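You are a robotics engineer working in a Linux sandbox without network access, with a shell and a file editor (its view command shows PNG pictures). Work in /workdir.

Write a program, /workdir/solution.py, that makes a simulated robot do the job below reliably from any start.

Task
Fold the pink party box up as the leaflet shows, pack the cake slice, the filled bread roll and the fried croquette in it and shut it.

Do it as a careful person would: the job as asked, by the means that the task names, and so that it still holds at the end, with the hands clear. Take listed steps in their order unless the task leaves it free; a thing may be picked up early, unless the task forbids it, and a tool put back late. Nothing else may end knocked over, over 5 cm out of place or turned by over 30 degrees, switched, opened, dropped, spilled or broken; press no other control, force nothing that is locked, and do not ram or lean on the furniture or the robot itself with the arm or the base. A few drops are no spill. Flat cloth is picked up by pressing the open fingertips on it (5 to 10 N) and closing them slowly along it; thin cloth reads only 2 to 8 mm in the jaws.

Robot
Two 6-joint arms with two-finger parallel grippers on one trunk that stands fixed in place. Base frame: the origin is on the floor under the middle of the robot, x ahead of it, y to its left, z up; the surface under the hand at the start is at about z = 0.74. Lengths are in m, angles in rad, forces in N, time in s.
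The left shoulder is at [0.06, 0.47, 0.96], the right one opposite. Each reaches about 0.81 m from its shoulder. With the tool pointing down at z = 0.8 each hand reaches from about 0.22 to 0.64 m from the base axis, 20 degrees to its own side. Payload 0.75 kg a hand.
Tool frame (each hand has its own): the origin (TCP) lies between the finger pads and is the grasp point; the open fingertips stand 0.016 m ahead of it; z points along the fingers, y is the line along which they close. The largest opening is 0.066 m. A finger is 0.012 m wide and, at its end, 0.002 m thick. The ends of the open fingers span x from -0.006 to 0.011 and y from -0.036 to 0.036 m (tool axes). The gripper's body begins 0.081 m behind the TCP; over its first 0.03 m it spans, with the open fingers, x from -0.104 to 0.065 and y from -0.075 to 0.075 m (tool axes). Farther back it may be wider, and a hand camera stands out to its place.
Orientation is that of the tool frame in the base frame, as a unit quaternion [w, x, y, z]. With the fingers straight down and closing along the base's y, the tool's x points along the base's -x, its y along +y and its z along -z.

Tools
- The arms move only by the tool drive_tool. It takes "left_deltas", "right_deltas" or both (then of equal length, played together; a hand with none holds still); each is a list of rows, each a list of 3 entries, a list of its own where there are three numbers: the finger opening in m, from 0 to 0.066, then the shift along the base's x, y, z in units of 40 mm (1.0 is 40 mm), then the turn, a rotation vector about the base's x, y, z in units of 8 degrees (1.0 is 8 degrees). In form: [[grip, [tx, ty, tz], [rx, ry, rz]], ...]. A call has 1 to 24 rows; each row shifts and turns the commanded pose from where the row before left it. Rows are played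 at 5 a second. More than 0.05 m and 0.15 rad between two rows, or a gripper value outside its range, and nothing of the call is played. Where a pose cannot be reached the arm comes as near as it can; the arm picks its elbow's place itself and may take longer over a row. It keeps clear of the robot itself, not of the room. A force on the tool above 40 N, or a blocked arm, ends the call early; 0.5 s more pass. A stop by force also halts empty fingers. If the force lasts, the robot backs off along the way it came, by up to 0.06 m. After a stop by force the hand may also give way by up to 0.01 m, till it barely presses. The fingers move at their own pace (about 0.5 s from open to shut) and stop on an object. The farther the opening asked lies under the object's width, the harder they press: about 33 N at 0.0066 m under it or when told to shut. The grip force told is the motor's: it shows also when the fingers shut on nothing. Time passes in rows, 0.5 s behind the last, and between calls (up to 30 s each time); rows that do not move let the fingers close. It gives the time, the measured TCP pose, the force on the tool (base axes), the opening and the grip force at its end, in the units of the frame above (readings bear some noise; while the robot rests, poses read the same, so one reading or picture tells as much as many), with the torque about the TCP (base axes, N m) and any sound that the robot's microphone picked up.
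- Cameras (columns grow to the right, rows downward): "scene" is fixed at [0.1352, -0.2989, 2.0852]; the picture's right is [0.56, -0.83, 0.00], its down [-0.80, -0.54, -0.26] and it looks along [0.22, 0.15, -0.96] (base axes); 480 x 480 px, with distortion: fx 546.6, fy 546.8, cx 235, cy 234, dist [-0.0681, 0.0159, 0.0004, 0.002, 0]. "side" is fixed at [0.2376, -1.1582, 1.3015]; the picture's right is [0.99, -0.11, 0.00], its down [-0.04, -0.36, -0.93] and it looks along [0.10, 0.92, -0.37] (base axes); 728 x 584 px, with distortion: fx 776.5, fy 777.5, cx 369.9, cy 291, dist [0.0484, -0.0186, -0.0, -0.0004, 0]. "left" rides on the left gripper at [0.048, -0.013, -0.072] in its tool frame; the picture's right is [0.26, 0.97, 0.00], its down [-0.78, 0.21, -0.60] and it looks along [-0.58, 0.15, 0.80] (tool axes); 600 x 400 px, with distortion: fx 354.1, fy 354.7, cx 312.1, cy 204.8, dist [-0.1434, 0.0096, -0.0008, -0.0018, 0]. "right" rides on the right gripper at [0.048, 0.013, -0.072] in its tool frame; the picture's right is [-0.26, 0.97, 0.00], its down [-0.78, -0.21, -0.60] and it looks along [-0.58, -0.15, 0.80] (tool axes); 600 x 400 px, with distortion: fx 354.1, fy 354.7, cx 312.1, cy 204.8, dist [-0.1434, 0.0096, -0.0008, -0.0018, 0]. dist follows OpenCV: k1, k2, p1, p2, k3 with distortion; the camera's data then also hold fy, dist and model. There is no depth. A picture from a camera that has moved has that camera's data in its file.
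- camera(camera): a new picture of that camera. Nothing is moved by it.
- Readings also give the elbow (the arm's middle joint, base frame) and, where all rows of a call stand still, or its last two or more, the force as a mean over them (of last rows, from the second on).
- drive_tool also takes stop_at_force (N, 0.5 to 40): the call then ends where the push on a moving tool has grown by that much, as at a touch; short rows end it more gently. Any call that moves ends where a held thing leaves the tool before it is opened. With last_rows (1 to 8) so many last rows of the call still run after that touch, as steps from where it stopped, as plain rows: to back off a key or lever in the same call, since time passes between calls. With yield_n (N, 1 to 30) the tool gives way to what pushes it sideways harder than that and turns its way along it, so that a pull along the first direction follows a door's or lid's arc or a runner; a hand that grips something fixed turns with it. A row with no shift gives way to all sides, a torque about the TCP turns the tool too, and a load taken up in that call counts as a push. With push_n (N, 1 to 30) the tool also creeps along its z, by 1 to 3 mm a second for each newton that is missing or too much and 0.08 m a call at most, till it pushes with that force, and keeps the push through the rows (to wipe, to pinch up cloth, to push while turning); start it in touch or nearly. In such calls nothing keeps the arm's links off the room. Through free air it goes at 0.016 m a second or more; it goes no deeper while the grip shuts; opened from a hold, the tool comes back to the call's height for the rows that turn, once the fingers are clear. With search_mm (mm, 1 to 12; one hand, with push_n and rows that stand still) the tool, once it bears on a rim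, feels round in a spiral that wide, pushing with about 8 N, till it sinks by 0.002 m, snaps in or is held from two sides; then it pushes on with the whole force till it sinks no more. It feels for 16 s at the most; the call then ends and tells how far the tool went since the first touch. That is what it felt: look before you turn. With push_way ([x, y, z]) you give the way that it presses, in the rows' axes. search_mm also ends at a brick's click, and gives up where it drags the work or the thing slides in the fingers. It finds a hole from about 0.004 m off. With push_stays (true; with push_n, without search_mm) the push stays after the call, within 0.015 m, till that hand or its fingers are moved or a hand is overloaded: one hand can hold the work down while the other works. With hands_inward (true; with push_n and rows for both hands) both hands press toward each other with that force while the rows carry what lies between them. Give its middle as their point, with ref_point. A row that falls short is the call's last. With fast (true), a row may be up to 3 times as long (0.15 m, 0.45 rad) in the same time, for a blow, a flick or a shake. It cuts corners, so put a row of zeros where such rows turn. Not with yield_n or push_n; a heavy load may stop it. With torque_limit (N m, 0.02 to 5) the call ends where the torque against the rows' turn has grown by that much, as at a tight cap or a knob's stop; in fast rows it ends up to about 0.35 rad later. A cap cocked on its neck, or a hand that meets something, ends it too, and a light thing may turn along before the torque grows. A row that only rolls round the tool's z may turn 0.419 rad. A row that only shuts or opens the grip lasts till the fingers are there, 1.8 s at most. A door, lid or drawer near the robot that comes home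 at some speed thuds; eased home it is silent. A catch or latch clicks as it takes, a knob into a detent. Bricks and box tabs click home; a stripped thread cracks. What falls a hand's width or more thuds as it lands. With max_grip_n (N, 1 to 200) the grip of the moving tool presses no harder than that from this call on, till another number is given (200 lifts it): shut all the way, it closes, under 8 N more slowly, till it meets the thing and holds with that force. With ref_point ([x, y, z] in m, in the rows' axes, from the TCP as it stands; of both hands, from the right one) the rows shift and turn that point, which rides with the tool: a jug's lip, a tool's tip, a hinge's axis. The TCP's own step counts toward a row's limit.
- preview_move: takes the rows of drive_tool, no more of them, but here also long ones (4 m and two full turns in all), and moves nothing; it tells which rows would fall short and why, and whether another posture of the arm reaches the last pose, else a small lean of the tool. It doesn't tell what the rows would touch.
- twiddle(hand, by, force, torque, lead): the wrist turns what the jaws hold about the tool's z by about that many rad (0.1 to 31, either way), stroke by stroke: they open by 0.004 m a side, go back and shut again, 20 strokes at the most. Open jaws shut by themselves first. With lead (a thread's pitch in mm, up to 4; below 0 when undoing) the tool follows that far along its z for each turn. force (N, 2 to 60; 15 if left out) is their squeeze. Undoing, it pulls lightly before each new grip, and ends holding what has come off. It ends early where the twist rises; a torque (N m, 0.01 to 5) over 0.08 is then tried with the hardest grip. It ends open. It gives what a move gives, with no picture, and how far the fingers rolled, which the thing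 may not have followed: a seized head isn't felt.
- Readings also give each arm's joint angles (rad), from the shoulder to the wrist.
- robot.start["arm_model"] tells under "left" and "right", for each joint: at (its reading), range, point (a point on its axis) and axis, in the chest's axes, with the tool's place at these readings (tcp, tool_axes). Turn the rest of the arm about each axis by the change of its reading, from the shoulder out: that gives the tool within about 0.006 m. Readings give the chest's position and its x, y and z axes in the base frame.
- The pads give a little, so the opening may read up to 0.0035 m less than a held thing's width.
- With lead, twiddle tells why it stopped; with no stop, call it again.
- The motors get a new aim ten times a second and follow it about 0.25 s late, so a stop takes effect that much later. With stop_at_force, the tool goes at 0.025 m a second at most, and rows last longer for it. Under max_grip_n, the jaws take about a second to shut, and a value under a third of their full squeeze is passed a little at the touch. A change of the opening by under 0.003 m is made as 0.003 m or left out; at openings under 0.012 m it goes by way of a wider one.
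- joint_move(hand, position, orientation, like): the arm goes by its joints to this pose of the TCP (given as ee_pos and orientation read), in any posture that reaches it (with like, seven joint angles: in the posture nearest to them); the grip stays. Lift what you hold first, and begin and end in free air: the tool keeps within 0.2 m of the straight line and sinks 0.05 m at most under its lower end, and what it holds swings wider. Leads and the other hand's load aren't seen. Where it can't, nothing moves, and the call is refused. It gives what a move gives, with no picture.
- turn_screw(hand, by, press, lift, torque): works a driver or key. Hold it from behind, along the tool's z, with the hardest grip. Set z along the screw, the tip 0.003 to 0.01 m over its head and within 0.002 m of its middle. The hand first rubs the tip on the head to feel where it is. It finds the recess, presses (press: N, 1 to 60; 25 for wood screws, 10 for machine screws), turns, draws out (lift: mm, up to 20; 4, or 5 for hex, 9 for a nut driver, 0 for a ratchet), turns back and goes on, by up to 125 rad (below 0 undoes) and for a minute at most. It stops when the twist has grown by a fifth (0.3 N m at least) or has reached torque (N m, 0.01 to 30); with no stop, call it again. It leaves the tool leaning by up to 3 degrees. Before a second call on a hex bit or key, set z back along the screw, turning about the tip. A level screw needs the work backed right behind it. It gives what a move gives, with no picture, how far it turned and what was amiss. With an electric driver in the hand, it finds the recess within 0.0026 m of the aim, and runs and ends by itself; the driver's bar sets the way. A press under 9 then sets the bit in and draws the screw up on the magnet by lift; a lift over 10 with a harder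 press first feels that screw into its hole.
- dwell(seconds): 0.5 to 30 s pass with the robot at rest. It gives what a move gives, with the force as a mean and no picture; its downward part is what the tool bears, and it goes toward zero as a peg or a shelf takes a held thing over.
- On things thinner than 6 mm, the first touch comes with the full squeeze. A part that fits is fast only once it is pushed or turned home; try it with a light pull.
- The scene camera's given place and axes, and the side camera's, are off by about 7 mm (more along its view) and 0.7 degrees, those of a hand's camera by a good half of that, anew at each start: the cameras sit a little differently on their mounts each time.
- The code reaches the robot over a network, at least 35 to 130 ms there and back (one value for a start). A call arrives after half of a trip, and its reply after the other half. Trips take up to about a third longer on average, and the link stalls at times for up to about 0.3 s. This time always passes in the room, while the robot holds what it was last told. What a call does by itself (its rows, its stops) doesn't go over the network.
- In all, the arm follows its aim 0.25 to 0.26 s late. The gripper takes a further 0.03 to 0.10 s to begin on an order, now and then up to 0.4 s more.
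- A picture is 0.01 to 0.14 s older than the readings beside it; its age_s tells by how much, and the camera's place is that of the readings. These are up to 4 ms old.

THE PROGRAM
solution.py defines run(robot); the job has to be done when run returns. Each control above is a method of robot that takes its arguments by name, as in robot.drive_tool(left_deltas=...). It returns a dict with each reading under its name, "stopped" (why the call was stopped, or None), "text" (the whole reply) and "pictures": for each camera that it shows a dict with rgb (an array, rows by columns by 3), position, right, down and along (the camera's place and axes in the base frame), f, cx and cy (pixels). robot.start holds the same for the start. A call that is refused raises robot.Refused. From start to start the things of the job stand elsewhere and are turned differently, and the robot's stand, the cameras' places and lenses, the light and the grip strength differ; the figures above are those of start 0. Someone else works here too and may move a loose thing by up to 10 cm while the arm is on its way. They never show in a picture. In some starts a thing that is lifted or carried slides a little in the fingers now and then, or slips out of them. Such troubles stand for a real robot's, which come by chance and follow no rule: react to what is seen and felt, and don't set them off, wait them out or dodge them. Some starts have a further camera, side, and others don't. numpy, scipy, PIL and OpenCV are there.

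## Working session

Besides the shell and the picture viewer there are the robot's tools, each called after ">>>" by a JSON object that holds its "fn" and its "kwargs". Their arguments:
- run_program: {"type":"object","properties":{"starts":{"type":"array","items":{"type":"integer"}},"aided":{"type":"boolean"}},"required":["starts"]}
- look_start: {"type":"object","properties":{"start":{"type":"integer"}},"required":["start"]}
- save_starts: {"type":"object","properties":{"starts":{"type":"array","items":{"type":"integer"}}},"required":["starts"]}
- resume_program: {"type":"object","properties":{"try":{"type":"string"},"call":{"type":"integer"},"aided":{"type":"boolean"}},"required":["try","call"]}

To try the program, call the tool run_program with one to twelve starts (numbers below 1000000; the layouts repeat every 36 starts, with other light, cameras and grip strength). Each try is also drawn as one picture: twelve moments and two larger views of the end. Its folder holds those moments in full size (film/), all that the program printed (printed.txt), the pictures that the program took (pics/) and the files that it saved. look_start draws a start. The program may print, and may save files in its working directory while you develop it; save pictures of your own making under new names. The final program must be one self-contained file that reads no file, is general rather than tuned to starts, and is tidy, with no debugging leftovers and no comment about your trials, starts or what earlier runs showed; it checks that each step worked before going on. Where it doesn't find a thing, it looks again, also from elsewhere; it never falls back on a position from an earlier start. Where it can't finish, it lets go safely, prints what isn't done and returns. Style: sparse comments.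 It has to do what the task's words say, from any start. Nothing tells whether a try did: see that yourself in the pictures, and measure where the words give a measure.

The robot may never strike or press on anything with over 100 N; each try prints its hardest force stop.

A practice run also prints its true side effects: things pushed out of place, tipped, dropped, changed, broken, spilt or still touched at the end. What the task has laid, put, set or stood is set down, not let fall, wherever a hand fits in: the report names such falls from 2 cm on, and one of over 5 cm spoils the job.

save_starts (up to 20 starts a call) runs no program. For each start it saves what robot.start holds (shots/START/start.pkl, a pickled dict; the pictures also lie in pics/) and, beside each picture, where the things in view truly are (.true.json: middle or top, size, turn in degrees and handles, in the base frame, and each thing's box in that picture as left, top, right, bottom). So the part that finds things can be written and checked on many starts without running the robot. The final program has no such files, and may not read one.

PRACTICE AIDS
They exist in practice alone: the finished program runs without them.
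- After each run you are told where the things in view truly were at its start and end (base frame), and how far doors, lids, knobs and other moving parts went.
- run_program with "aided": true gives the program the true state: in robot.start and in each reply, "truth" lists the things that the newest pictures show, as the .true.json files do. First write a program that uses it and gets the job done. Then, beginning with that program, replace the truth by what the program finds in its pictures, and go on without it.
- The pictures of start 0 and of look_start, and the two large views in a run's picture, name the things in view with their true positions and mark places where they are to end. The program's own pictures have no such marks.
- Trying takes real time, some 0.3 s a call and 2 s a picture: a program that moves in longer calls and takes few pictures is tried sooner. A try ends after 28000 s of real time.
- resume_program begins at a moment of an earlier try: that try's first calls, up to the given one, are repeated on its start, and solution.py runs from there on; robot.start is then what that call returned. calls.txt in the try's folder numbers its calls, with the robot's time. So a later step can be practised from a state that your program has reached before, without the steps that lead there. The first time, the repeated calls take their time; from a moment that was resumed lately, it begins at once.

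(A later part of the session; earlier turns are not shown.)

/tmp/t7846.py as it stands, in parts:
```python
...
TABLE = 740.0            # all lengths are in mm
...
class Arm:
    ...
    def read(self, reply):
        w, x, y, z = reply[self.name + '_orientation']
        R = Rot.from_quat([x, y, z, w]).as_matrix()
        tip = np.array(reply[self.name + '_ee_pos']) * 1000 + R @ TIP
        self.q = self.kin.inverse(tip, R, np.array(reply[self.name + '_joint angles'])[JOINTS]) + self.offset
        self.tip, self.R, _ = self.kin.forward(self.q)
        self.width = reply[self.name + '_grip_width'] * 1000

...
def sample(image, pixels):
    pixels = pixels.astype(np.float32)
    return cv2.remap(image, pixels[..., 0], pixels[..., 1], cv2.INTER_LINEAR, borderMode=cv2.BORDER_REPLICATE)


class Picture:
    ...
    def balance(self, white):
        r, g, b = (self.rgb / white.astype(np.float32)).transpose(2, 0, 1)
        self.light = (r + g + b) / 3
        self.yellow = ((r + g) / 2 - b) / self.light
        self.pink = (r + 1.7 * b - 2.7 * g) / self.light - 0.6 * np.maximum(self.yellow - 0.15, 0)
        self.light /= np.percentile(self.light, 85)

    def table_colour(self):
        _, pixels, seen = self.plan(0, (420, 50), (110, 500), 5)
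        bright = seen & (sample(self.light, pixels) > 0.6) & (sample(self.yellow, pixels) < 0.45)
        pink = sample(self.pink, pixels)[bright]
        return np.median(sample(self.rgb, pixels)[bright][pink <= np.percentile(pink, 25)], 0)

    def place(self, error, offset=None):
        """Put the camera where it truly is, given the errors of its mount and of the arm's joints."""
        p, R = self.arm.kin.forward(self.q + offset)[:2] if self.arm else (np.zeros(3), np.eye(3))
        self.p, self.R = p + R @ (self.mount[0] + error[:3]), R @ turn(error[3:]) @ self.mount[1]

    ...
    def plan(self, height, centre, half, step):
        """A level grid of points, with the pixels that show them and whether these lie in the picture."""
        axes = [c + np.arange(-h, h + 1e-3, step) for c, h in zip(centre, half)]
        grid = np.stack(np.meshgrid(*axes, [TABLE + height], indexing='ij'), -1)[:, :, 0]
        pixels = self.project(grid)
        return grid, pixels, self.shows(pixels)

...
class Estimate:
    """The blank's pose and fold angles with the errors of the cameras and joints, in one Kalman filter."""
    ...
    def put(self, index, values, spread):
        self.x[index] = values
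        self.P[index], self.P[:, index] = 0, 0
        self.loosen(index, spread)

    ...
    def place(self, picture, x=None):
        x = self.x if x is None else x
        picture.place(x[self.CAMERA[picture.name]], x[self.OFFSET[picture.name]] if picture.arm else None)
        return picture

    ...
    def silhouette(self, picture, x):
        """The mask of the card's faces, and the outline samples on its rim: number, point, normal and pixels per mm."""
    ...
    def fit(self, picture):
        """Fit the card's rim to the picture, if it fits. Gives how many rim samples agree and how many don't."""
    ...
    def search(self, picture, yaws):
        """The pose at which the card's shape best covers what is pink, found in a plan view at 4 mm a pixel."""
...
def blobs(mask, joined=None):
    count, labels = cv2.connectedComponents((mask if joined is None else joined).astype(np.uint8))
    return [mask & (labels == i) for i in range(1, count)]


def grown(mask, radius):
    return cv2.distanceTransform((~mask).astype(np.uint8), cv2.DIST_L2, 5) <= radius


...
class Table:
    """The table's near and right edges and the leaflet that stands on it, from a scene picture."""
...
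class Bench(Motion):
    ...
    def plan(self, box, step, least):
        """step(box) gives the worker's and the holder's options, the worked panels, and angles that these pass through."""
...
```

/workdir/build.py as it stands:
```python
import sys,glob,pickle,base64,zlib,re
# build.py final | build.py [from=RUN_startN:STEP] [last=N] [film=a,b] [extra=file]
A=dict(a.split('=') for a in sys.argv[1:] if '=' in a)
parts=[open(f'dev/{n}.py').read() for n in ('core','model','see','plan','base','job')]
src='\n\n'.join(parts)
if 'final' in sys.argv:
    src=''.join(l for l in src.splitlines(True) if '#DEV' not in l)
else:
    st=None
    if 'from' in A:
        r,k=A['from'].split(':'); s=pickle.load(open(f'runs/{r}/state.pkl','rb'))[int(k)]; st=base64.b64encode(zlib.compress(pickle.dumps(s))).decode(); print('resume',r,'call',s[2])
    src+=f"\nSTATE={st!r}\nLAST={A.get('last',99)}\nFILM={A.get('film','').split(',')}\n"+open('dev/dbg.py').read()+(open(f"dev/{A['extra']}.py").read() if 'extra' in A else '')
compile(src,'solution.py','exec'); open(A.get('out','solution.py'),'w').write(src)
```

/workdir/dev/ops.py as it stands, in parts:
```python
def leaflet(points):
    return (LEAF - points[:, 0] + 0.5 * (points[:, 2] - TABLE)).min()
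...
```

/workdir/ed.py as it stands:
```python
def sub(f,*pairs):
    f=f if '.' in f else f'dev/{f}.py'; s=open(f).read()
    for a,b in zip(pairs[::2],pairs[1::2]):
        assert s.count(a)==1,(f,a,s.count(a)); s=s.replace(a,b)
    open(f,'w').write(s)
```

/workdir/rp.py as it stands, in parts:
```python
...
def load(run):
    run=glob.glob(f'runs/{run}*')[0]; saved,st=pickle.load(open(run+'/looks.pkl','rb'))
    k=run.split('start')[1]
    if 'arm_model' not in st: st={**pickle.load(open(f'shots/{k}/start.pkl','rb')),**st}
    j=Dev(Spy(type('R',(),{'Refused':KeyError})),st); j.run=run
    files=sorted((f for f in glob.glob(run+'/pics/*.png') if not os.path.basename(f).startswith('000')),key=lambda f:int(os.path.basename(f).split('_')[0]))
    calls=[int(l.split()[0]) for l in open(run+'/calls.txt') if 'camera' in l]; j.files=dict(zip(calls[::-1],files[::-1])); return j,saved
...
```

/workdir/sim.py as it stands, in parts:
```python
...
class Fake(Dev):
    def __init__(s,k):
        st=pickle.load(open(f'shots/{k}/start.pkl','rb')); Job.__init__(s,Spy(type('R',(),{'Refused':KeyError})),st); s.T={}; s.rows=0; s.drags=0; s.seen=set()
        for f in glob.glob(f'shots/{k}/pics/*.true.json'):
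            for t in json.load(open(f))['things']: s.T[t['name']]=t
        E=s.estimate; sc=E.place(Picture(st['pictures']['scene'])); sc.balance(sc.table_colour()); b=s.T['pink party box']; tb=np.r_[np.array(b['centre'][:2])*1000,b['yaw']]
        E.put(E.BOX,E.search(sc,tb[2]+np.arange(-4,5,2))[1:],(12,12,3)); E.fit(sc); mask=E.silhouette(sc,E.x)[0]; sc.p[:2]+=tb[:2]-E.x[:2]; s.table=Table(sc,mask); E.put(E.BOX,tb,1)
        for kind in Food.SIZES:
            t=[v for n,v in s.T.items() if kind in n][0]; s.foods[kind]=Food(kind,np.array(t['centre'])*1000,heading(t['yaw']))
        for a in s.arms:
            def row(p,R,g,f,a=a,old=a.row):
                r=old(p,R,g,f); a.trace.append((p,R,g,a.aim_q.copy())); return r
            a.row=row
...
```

View /workdir/v/a.png

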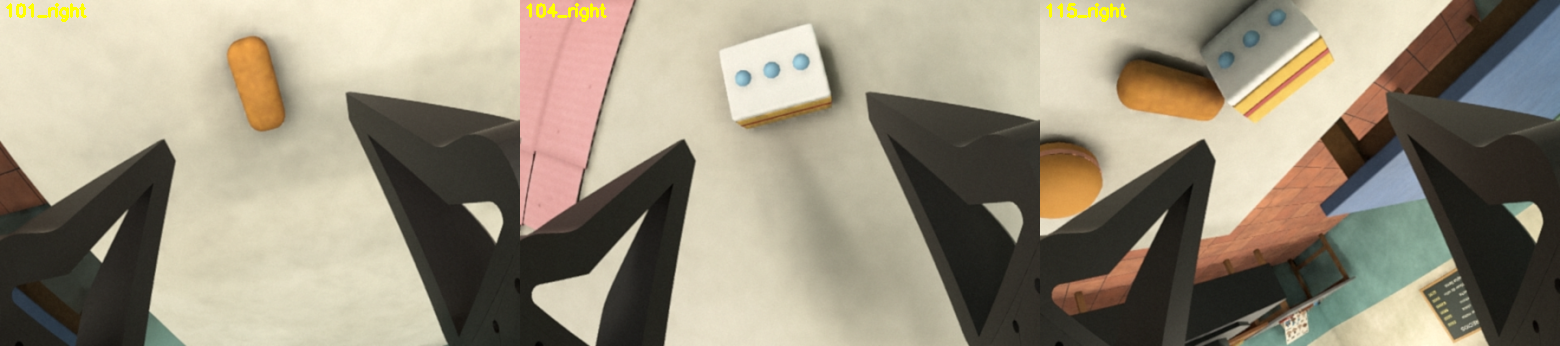

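```bash
cd /workdir && for s in 0 7 13 20; do echo == $s; sed -n '/=== step 4/,/=== step 8/p' runs/065_start$s/log.txt | grep -A1 "^plan\|fold_ear.*e=1[0-9][0-9]\|be=1[0-9][0-9]\|fe=1[0-9][0-9]" | grep "^plan\|fold_ear" | cut -c1-120 | sed 's/ (.*//' ; done
```

```text
== 0
plan [436.  71.   8.] m=21 l:22(things) c=0 z=[ 0.1 -0.5] b=[ 0.1 -0.9] 0 r:21(j7) c=3 z=[0.  0.6] b=[-1.  -0.1] 0
  #152 fold_ear l:e=[5 0 3] F=[-7  4  3] g=40 | rs=83 rbe=153 box=436,72,8
  #153 fold_ear l:e=[ 3  4 -2] F=[ 0  1 -4] g=40 | rbe=84
plan [435.  70.   8.] m=9 l:9(j7) c=0 z=[ 0.1 -0.5] b=[-0.1  0.9] 0 r:20(j7) c=5 z=[0.1 0.6] b=[0.6 0.7] 0
  #169 fold_ear l:e=[-3 -4 -1] F=[-3  4  2] g=40 | ls=83 lbe=154 box=438,71,8
  #170 fold_ear l:e=[ 2  4 -4] F=[ 0 -1 -4] g=40 | lbe=86
plan [426.  58.  -3.] m=7 r:7(reach) c=0 z=[0.  0.5] b=[-0.  -0.9] 0 l:15(things) c=2 z=[ 0.1 -0.4] b=[-1.  0.] 0
  #219 fold_ear r:e=[ 3 -1  0] F=[-9 -7  3] g=40 | rs=80 rfe=144
  #220 fold_ear r:e=[ 3 -6 -5] F=[-1 -1 -4] g=40 | rfe=79
plan [425.  61.  -3.] m=7 r:7(things) c=0 z=[0.  0.5] b=[-0.  -0.9] 0 l:18(things) c=2 z=[-0.1 -0.4] b=[ 1.  -0.1] 0
  #238 fold_ear r:e=[-12  10   1] F=[-5 -8  2] g=40 | ls=77 lfe=155
  #239 fold_ear r:e=[ 4  0 -2] F=[ 0 -1 -3] g=40 | ls=79 lfe=86 rs=89 rfe=66
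== 7
plan [439.  74.   5.] m=19 l:23(things) c=0 z=[ 0.  -0.5] b=[ 0.1 -0.9] 0 r:19(j7) c=3 z=[0.  0.6] b=[-1.  -0.1] 0
  #168 fold_ear l:e=[ 3 -2  5] F=[-5  4  3] g=40 | rs=76 rbe=141 box=440,72,4
  #169 fold_ear l:e=[3 2 1] F=[ 1  0 -4] g=40 | rbe=78
plan [438.  72.   5.] m=11 l:11(j7) c=0 z=[ 0.  -0.5] b=[-0.1  0.9] 0 r:19(j7) c=5 z=[0.1 0.6] b=[0.6 0.7] 0
  #185 fold_ear l:e=[-6 -8  1] F=[-4  4  1] g=40 | lbe=162
  #186 fold_ear l:e=[ 2  0 -1] F=[ 0  0 -4] g=40 | lbe=90
plan [424.  60.   4.] m=12 r:12(reach) c=0 z=[-0.   0.5] b=[-0.1  0.9] 0 l:15(things) c=4 z=[-0.1 -0.4] b=[0.1 0.9] 0
  #212 fold_ear r:e=[ 0  4 -1] F=[-9 -8  3] g=40 | rfe=141
  #213 fold_ear r:e=[ 4 -4 -5] F=[ 0  0 -3] g=40 | rfe=78
plan [423.  58.   4.] m=16 r:16(things) c=0 z=[-0.   0.5] b=[-0.1  0.9] 0 l:16(things) c=4 z=[-0.1 -0.4] b=[0.8 0.6] 0
  #233 fold_ear r:e=[-10   7   0] F=[-3 -6  3] g=40 | ls=73 lfe=156
  #234 fold_ear r:e=[ 6 -4 -1] F=[ 0  0 -4] g=40 | ls=78 lfe=87 box=423,53,4
== 13
plan [421.  58.   4.] m=15 l:15(table) c=0 z=[ 0.  -0.5] b=[ 0.1 -0.9] 0 r:18(things) c=3 z=[0.  0.6] b=[ 0.9 -0.4] 0
  #230 fold_ear l:e=[4 0 5] F=[-7  5  2] g=39 | rs=82 rbe=150
  #231 fold_ear l:e=[4 4 1] F=[ 0 -1 -5] g=40 | rbe=83
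plan [418.  55.   4.] m=9 l:9(j7) c=0 z=[ 0.  -0.5] b=[ 0.1 -0.9] 0 r:17(j7) c=3 z=[0.1 0.6] b=[ 0.3 -0.8] 0
  #246 fold_ear l:e=[-4 -8  3] F=[-1  4  2] g=39 | ls=83 lbe=158
  #247 fold_ear l:e=[3 1 0] F=[ 1  0 -4] g=40 | lbe=88
plan [399.  61.   3.] m=9 r:9(reach) c=0 z=[-0.   0.5] b=[ 0.  -0.9] 0 l:12(things) c=2 z=[ 0.  -0.4] b=[-1.   0.1] 0
  #274 fold_ear r:e=[1 4 3] F=[-7 -7  3] g=40 | rfe=144
  #275 fold_ear r:e=[ 3 -3  0] F=[ 0  1 -4] g=40 | rfe=79
plan [398.  64.   3.] m=9 r:9(things) c=0 z=[-0.   0.5] b=[ 0.  -0.9] 0 l:20(things) c=2 z=[-0.1 -0.4] b=[0.1 0.9] 0
  #293 fold_ear r:e=[-13   9   0] F=[-2 -6  2] g=40 | ls=75 lfe=159
  #294 fold_ear r:e=[ 2 -2 -3] F=[ 0  0 -4] g=40 | lfe=88
== 20
plan [441.  76.   4.] m=18 l:24(things) c=0 z=[ 0.  -0.5] b=[ 0.1 -0.9] 0 r:18(j7) c=3 z=[0.  0.6] b=[-1.  -0.1] 0
  #171 fold_ear l:e=[ 4 -3  4] F=[-6  5  2] g=40 | rs=77 rbe=142 box=447,75,4
  #172 fold_ear l:e=[4 2 1] F=[ 0  0 -5] g=40 | rbe=79
plan [439.  73.   4.] m=12 l:12(j7) c=0 z=[ 0.  -0.5] b=[-0.1  0.9] 0 r:18(j7) c=5 z=[0.1 0.6] b=[0.6 0.7] 0
  #188 fold_ear l:e=[-4 -7  1] F=[-2  3  3] g=40 | ls=83 lbe=158
  #189 fold_ear l:e=[3 1 1] F=[-1  0 -4] g=40 | lbe=87
plan [423.  60.   3.] m=6 r:6(reach) c=0 z=[-0.   0.5] b=[ 0.  -0.9] 0 l:13(things) c=2 z=[ 0.  -0.4] b=[-1.  0.] 0
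  #215 fold_ear r:e=[3 2 5] F=[-8 -8  3] g=40 | rfe=142
  #216 fold_ear r:e=[ 5 -5 -1] F=[ 1  0 -4] g=40 | rfe=79
plan [422.  63.   3.] m=15 r:15(j7) c=0 z=[-0.   0.5] b=[-0.   0.9] 0 l:19(things) c=4 z=[-0.1 -0.4] b=[0.8 0.6] 0
  #232 fold_ear r:e=[-10   6   0] F=[-4 -6  2] g=40 | ls=74 lfe=156
  #233 fold_ear r:e=[ 4 -5 -1] F=[ 0  0 -4] g=40 | ls=77 lfe=87 box=427,58,2
```

```bash
cd /workdir && python3 - <<'E'
import json,glob
for k in range(36):
    T={}
    for f in glob.glob(f'shots/{k}/pics/*.true.json'):
        for t in json.load(open(f))['things']: T[t['name']]=t
    b=T['pink party box']; o=f"{k:2d} box {b['centre'][0]*1000:.0f},{b['centre'][1]*1000:.0f},{b['yaw']:.0f}"
    for n,t in T.items():
        if 'pink' not in n: o+=f" | {n[:5]} {t['centre'][0]*1000:.0f},{t['centre'][1]*1000:.0f}"
    print(o)
E
ls *.py; cat ed.py
```

```text
 0 box 442,23,6 | cake  299,-232 | fille 508,-228 | fried 609,-286
 1 box 387,149,-9 | cake  549,-69 | fille 313,-157 | fried 393,-122
 2 box 382,255,25 | cake  501,-18 | fille 510,-121 | fried 299,43
 3 box 360,214,160 | cake  309,-135 | fille 353,-237 | fried 440,-207
 4 box 396,163,-23 | cake  328,-167 | fille 528,-35 | fried 497,-146
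 5 box 333,250,1 | cake  332,-127 | fille 354,-29 | fried 482,16 | party 660,380
 6 box 425,331,-1 | cake  605,-90 | fille 520,44 | fried 521,-44
 7 box 395,75,-41 | cake  608,-82 | fille 376,-224 | fried 498,-189
 8 box 377,191,-33 | cake  581,-144 | fille 367,-286 | fried 469,-195
 9 box 465,232,18 | cake  613,-191 | fille 304,-179 | fried 613,-79
10 box 509,270,-27 | cake  323,-122 | fille 503,-162 | fried 549,-72
11 box 364,63,30 | cake  473,-237 | fille 383,-184 | fried 287,-167
12 box 329,137,-19 | cake  303,-178 | fille 547,-56 | fried 478,-228
13 box 298,2,-8 | cake  498,-76 | fille 272,-262 | fried 346,-310
14 box 466,1,-12 | cake  413,-314 | fille 321,-221 | fried 571,-281
15 box 326,35,21 | cake  519,-127 | fille 466,-207 | fried 306,-233
16 box 331,101,-21 | cake  385,-242 | fille 496,-93 | fried 525,-169
17 box 440,62,-28 | cake  513,-279 | fille 299,-198 | fried 492,-164
18 box 422,68,-13 | cake  298,-186 | fille 481,-311 | fried 600,-202
19 box 448,253,-1 | cake  439,-148 | fille 281,33 | fried 367,-63
20 box 416,217,-21 | cake  309,-79 | fille 413,-154 | fried 427,-46
21 box 472,189,-17 | cake  353,-209 | fille 432,-88 | fried 516,-133
22 box 405,223,-14 | cake  309,11 | fille 416,-60 | fried 538,4
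23 box 364,12,-17 | cake  566,-82 | fille 422,-280 | fried 276,-225
24 box 474,79,-16 | cake  419,-181 | fille 566,-198 | fried 304,-164
25 box 433,354,8 | cake  477,-20 | fille 484,-132 | fried 607,-107
26 box 308,177,16 | cake  483,-268 | fille 394,-119 | fried 503,-88
27 box 480,304,-168 | cake  511,-99 | fille 516,-189 | fried 597,-166
28 box 444,129,26 | cake  441,-206 | fille 598,-184 | fried 448,-141
29 box 484,316,176 | cake  382,-93 | fille 474,-166 | fried 571,-125
30 box 445,61,13 | cake  466,-290 | fille 340,-273 | fried 434,-205
31 box 432,37,21 | cake  371,-201 | fille 539,-250 | fried 398,-309
32 box 493,139,-1 | cake  417,-167 | fille 523,-259 | fried 368,-266
33 box 505,196,-19 | cake  299,-15 | fille 477,-49 | fried 581,-170
34 box 304,119,-9 | cake  326,-173 | fille 438,-114 | fried 291,-304 | party 618,112
35 box 440,63,15 | cake  307,-374 | fille 394,-287 | fried 474,-214
an1.py
build.py
cal.py
cal2.py
cal3.py
dry.py
ed.py
fg.py
fg2.py
fmap.py
hand.py
ident.py
mont.py
p1.py
pk.py
pv.py
r1.py
r2.py
rect.py
rp.py
sim.py
solution.py
st.py
top.py
vh.py
vs.py
vt.py
def sub(f,*pairs):
    f=f if '.' in f else f'dev/{f}.py'; s=open(f).read()
    for a,b in zip(pairs[::2],pairs[1::2]):
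        assert s.count(a)==1,(f,a,s.count(a)); s=s.replace(a,b)
    open(f,'w').write(s)
```

```bash
cd /workdir && python3 - <<'E'
import json,glob
for k in (5,34):
    for f in glob.glob(f'shots/{k}/pics/*.true.json'):
        for t in json.load(open(f))['things']:
            if t['name'].startswith('party'): print(k,f[-22:],t)
E
cat > lf.py <<'E'
import sys,pickle,json,glob,os
os.system('python3 build.py out=/tmp/l.py'); exec(open('/tmp/l.py').read())
ims=[]
for k in map(int,sys.argv[1:]):
    st=pickle.load(open(f'shots/{k}/start.pkl','rb')); T={}
    for f in glob.glob(f'shots/{k}/pics/*.true.json'):
        for t in json.load(open(f))['things']: T[t['name']]=t
    E=Estimate(); sc=E.place(Picture(st['pictures']['scene'])); sc.balance(sc.table_colour()); b=T['pink party box']; tb=np.r_[np.array(b['centre'][:2])*1000,b['yaw']]
    E.put(E.BOX,E.search(sc,tb[2]+np.arange(-4,5,2))[1:],(12,12,3)); E.fit(sc); mask=E.silhouette(sc,E.x)[0]; sc.p[:2]+=tb[:2]-E.x[:2]; table=Table(sc,mask)
    g,_,_=sc.plan(0,(680,150),(200,600),4); room=np.array([[table.room(p[None]) for p in r] for r in g]); c=g[room<0].mean(0)
    g,px,seen=sc.plan(0,(c[0]-20,c[1]),(190,290),1.5); im=np.clip(sample(sc.rgb,px),0,255).astype(np.uint8)[...,::-1].copy()
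    room=np.array([[table.room(p[None]) for p in r[::1]] for r in g[::1]]); im[np.abs(room)<0.8]=(0,0,255)
    im=im[::-1,::-1].copy(); cv2.putText(im,f'{k} x{g[room<0][:,0].min():.0f}',(4,16),0,0.55,(0,255,255),2); ims.append(im)
while len(ims)%4: ims.append(ims[0]*0)
cv2.imwrite('v/a.png',np.vstack([np.hstack(ims[i:i+4]) for i in range(0,len(ims),4)]))
E
python3 - <<'E'
from ed import sub
sub('see',"""        self.leaflet = ConvexHull(grid[max(blobs(prints, grown(prints, 11)), key=np.sum)][:, :2]).equations
""","""        prints = grid[max(blobs(prints, grown(prints, 11)), key=np.sum)][:, :2]
        self.leaflet = ConvexHull(cv2.boxPoints(cv2.minAreaRect(prints.astype(np.float32)))).equations
""","max(1).min() - 35","max(1).min() - 25")
E
export OMP_NUM_THREADS=1; time python3 lf.py 34 5 3 13 0 7 20 27 15 23 26 12
```

```text
5 ics/000_side.true.json {'name': 'party box leaflet', 'centre': [0.66, 0.38, 0.873], 'size': [0.42, 0.193, 0.265], 'yaw': -103.0, 'tilt': 0, 'foot_top_z': [0.74, 1.005], 'box': [-4, 21, 377, 394]}
5 cs/000_scene.true.json {'name': 'party box leaflet', 'centre': [0.66, 0.38, 0.873], 'size': [0.42, 0.193, 0.265], 'yaw': -103.0, 'tilt': 0, 'foot_top_z': [0.74, 1.005], 'box': [145, 306, 344, 485]}
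5 cs/000_right.true.json {'name': 'party box leaflet', 'centre': [0.66, 0.38, 0.873], 'size': [0.42, 0.193, 0.265], 'yaw': -103.0, 'tilt': 0, 'foot_top_z': [0.74, 1.005], 'box': [548, 246, 611, 311]}
5 ics/000_left.true.json {'name': 'party box leaflet', 'centre': [0.66, 0.38, 0.873], 'size': [0.42, 0.193, 0.265], 'yaw': -103.0, 'tilt': 0, 'foot_top_z': [0.74, 1.005], 'box': [30, 99, 449, 445]}
34 ics/000_side.true.json {'name': 'party box leaflet', 'centre': [0.618, 0.112, 0.873], 'size': [0.42, 0.193, 0.265], 'yaw': -94.0, 'tilt': 0, 'foot_top_z': [0.74, 1.005], 'box': [615, 111, 743, 426]}
34 cs/000_scene.true.json {'name': 'party box leaflet', 'centre': [0.618, 0.112, 0.873], 'size': [0.42, 0.193, 0.265], 'yaw': -94.0, 'tilt': 0, 'foot_top_z': [0.74, 1.005], 'box': [11, 56, 220, 228]}
34 cs/000_right.true.json {'name': 'party box leaflet', 'centre': [0.618, 0.112, 0.873], 'size': [0.42, 0.193, 0.265], 'yaw': -94.0, 'tilt': 0, 'foot_top_z': [0.74, 1.005], 'box': [470, 73, 639, 322]}
34 ics/000_left.true.json {'name': 'party box leaflet', 'centre': [0.618, 0.112, 0.873], 'size': [0.42, 0.193, 0.265], 'yaw': -94.0, 'tilt': 0, 'foot_top_z': [0.74, 1.005], 'box': [35, 153, 463, 444]}
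real	0m17.588s
user	0m17.223s
sys	0m0.144s
```

View /workdir/v/a.png

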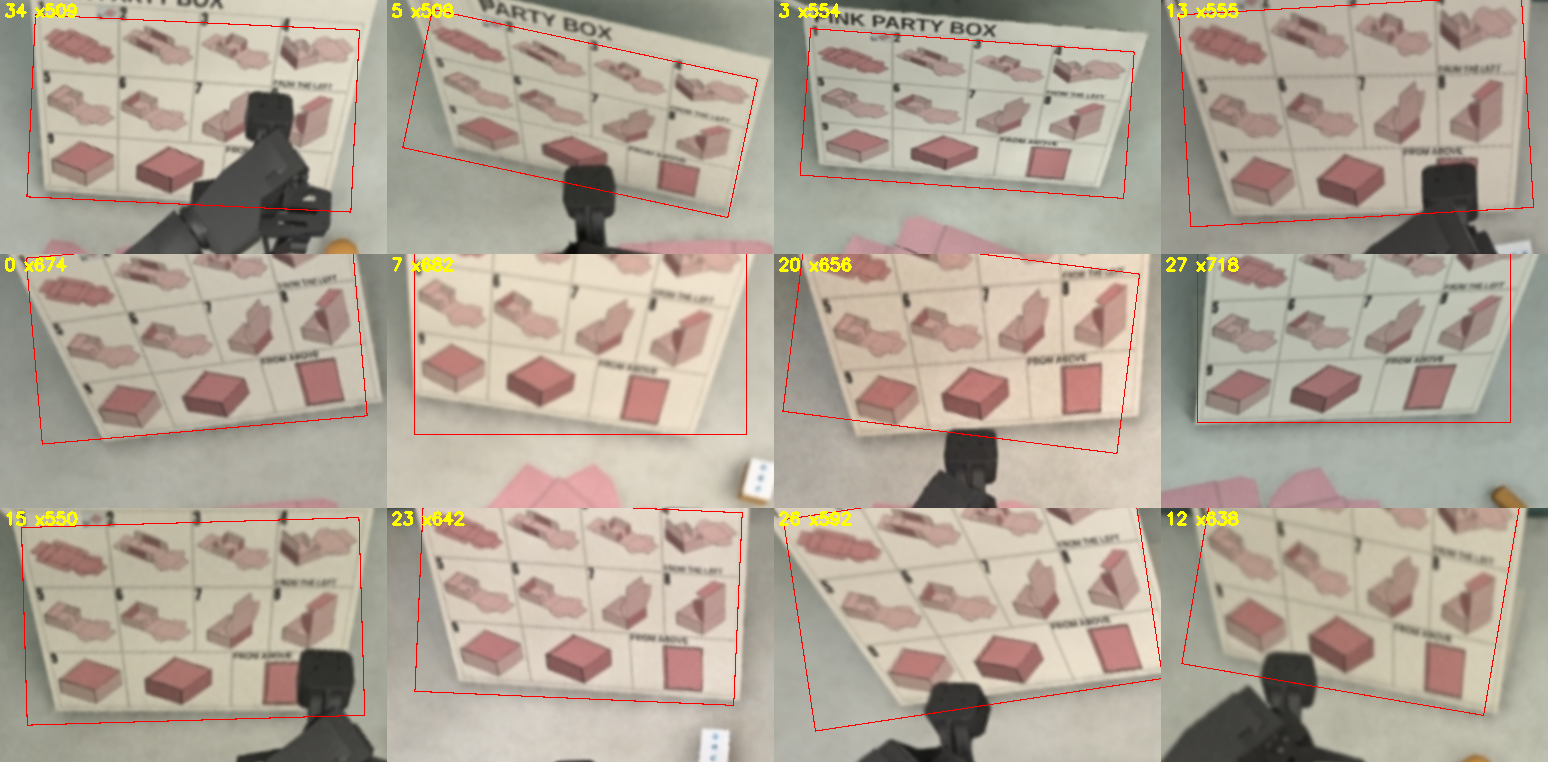

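```bash
cd /workdir && python3 - <<'E'
from ed import sub
sub('see',"""        prints = grid[max(blobs(prints, grown(prints, 11)), key=np.sum)][:, :2]
        self.leaflet = ConvexHull(cv2.boxPoints(cv2.minAreaRect(prints.astype(np.float32)))).equations
""","""        hull = ConvexHull(grid[max(blobs(prints, grown(prints, 11)), key=np.sum)][:, :2])
        nx, ny, _ = hull.equations[np.argmax(-hull.equations[:, 0] * np.ptp(hull.points[hull.simplices, 1], axis=1))]
        self.faces = np.array([(nx, ny), (-ny, nx), (ny, -nx)])
        self.bounds = (hull.points @ self.faces.T).max(0) + (24, 30, 30)
""","""        back = np.maximum(-self.leaflet[:, 0], 0) * 0.5 * (points[:, 2:] - TABLE)
        return (points[:, :2] @ self.leaflet[:, :2].T + self.leaflet[:, 2] + back).max(1).min() - 25
""","""        return (points[:, :2] @ self.faces.T - self.bounds + (points[:, 2:] - TABLE) * (0.5, 0, 0)).max(1).min()
""")
E
sed -i 's/(190,290),1.5/(110,290),2.2/; s/c\[0\]-20/g[room<0][:,0].min()+40/; s/<0.8/<1.2/; s/%4/%6/; s/i:i+4/i:i+6/; s/len(ims),4/len(ims),6/' lf.py; export OMP_NUM_THREADS=1; time python3 lf.py $(seq 0 35)
```

```text
real	0m21.952s
user	0m21.465s
sys	0m0.355s
```

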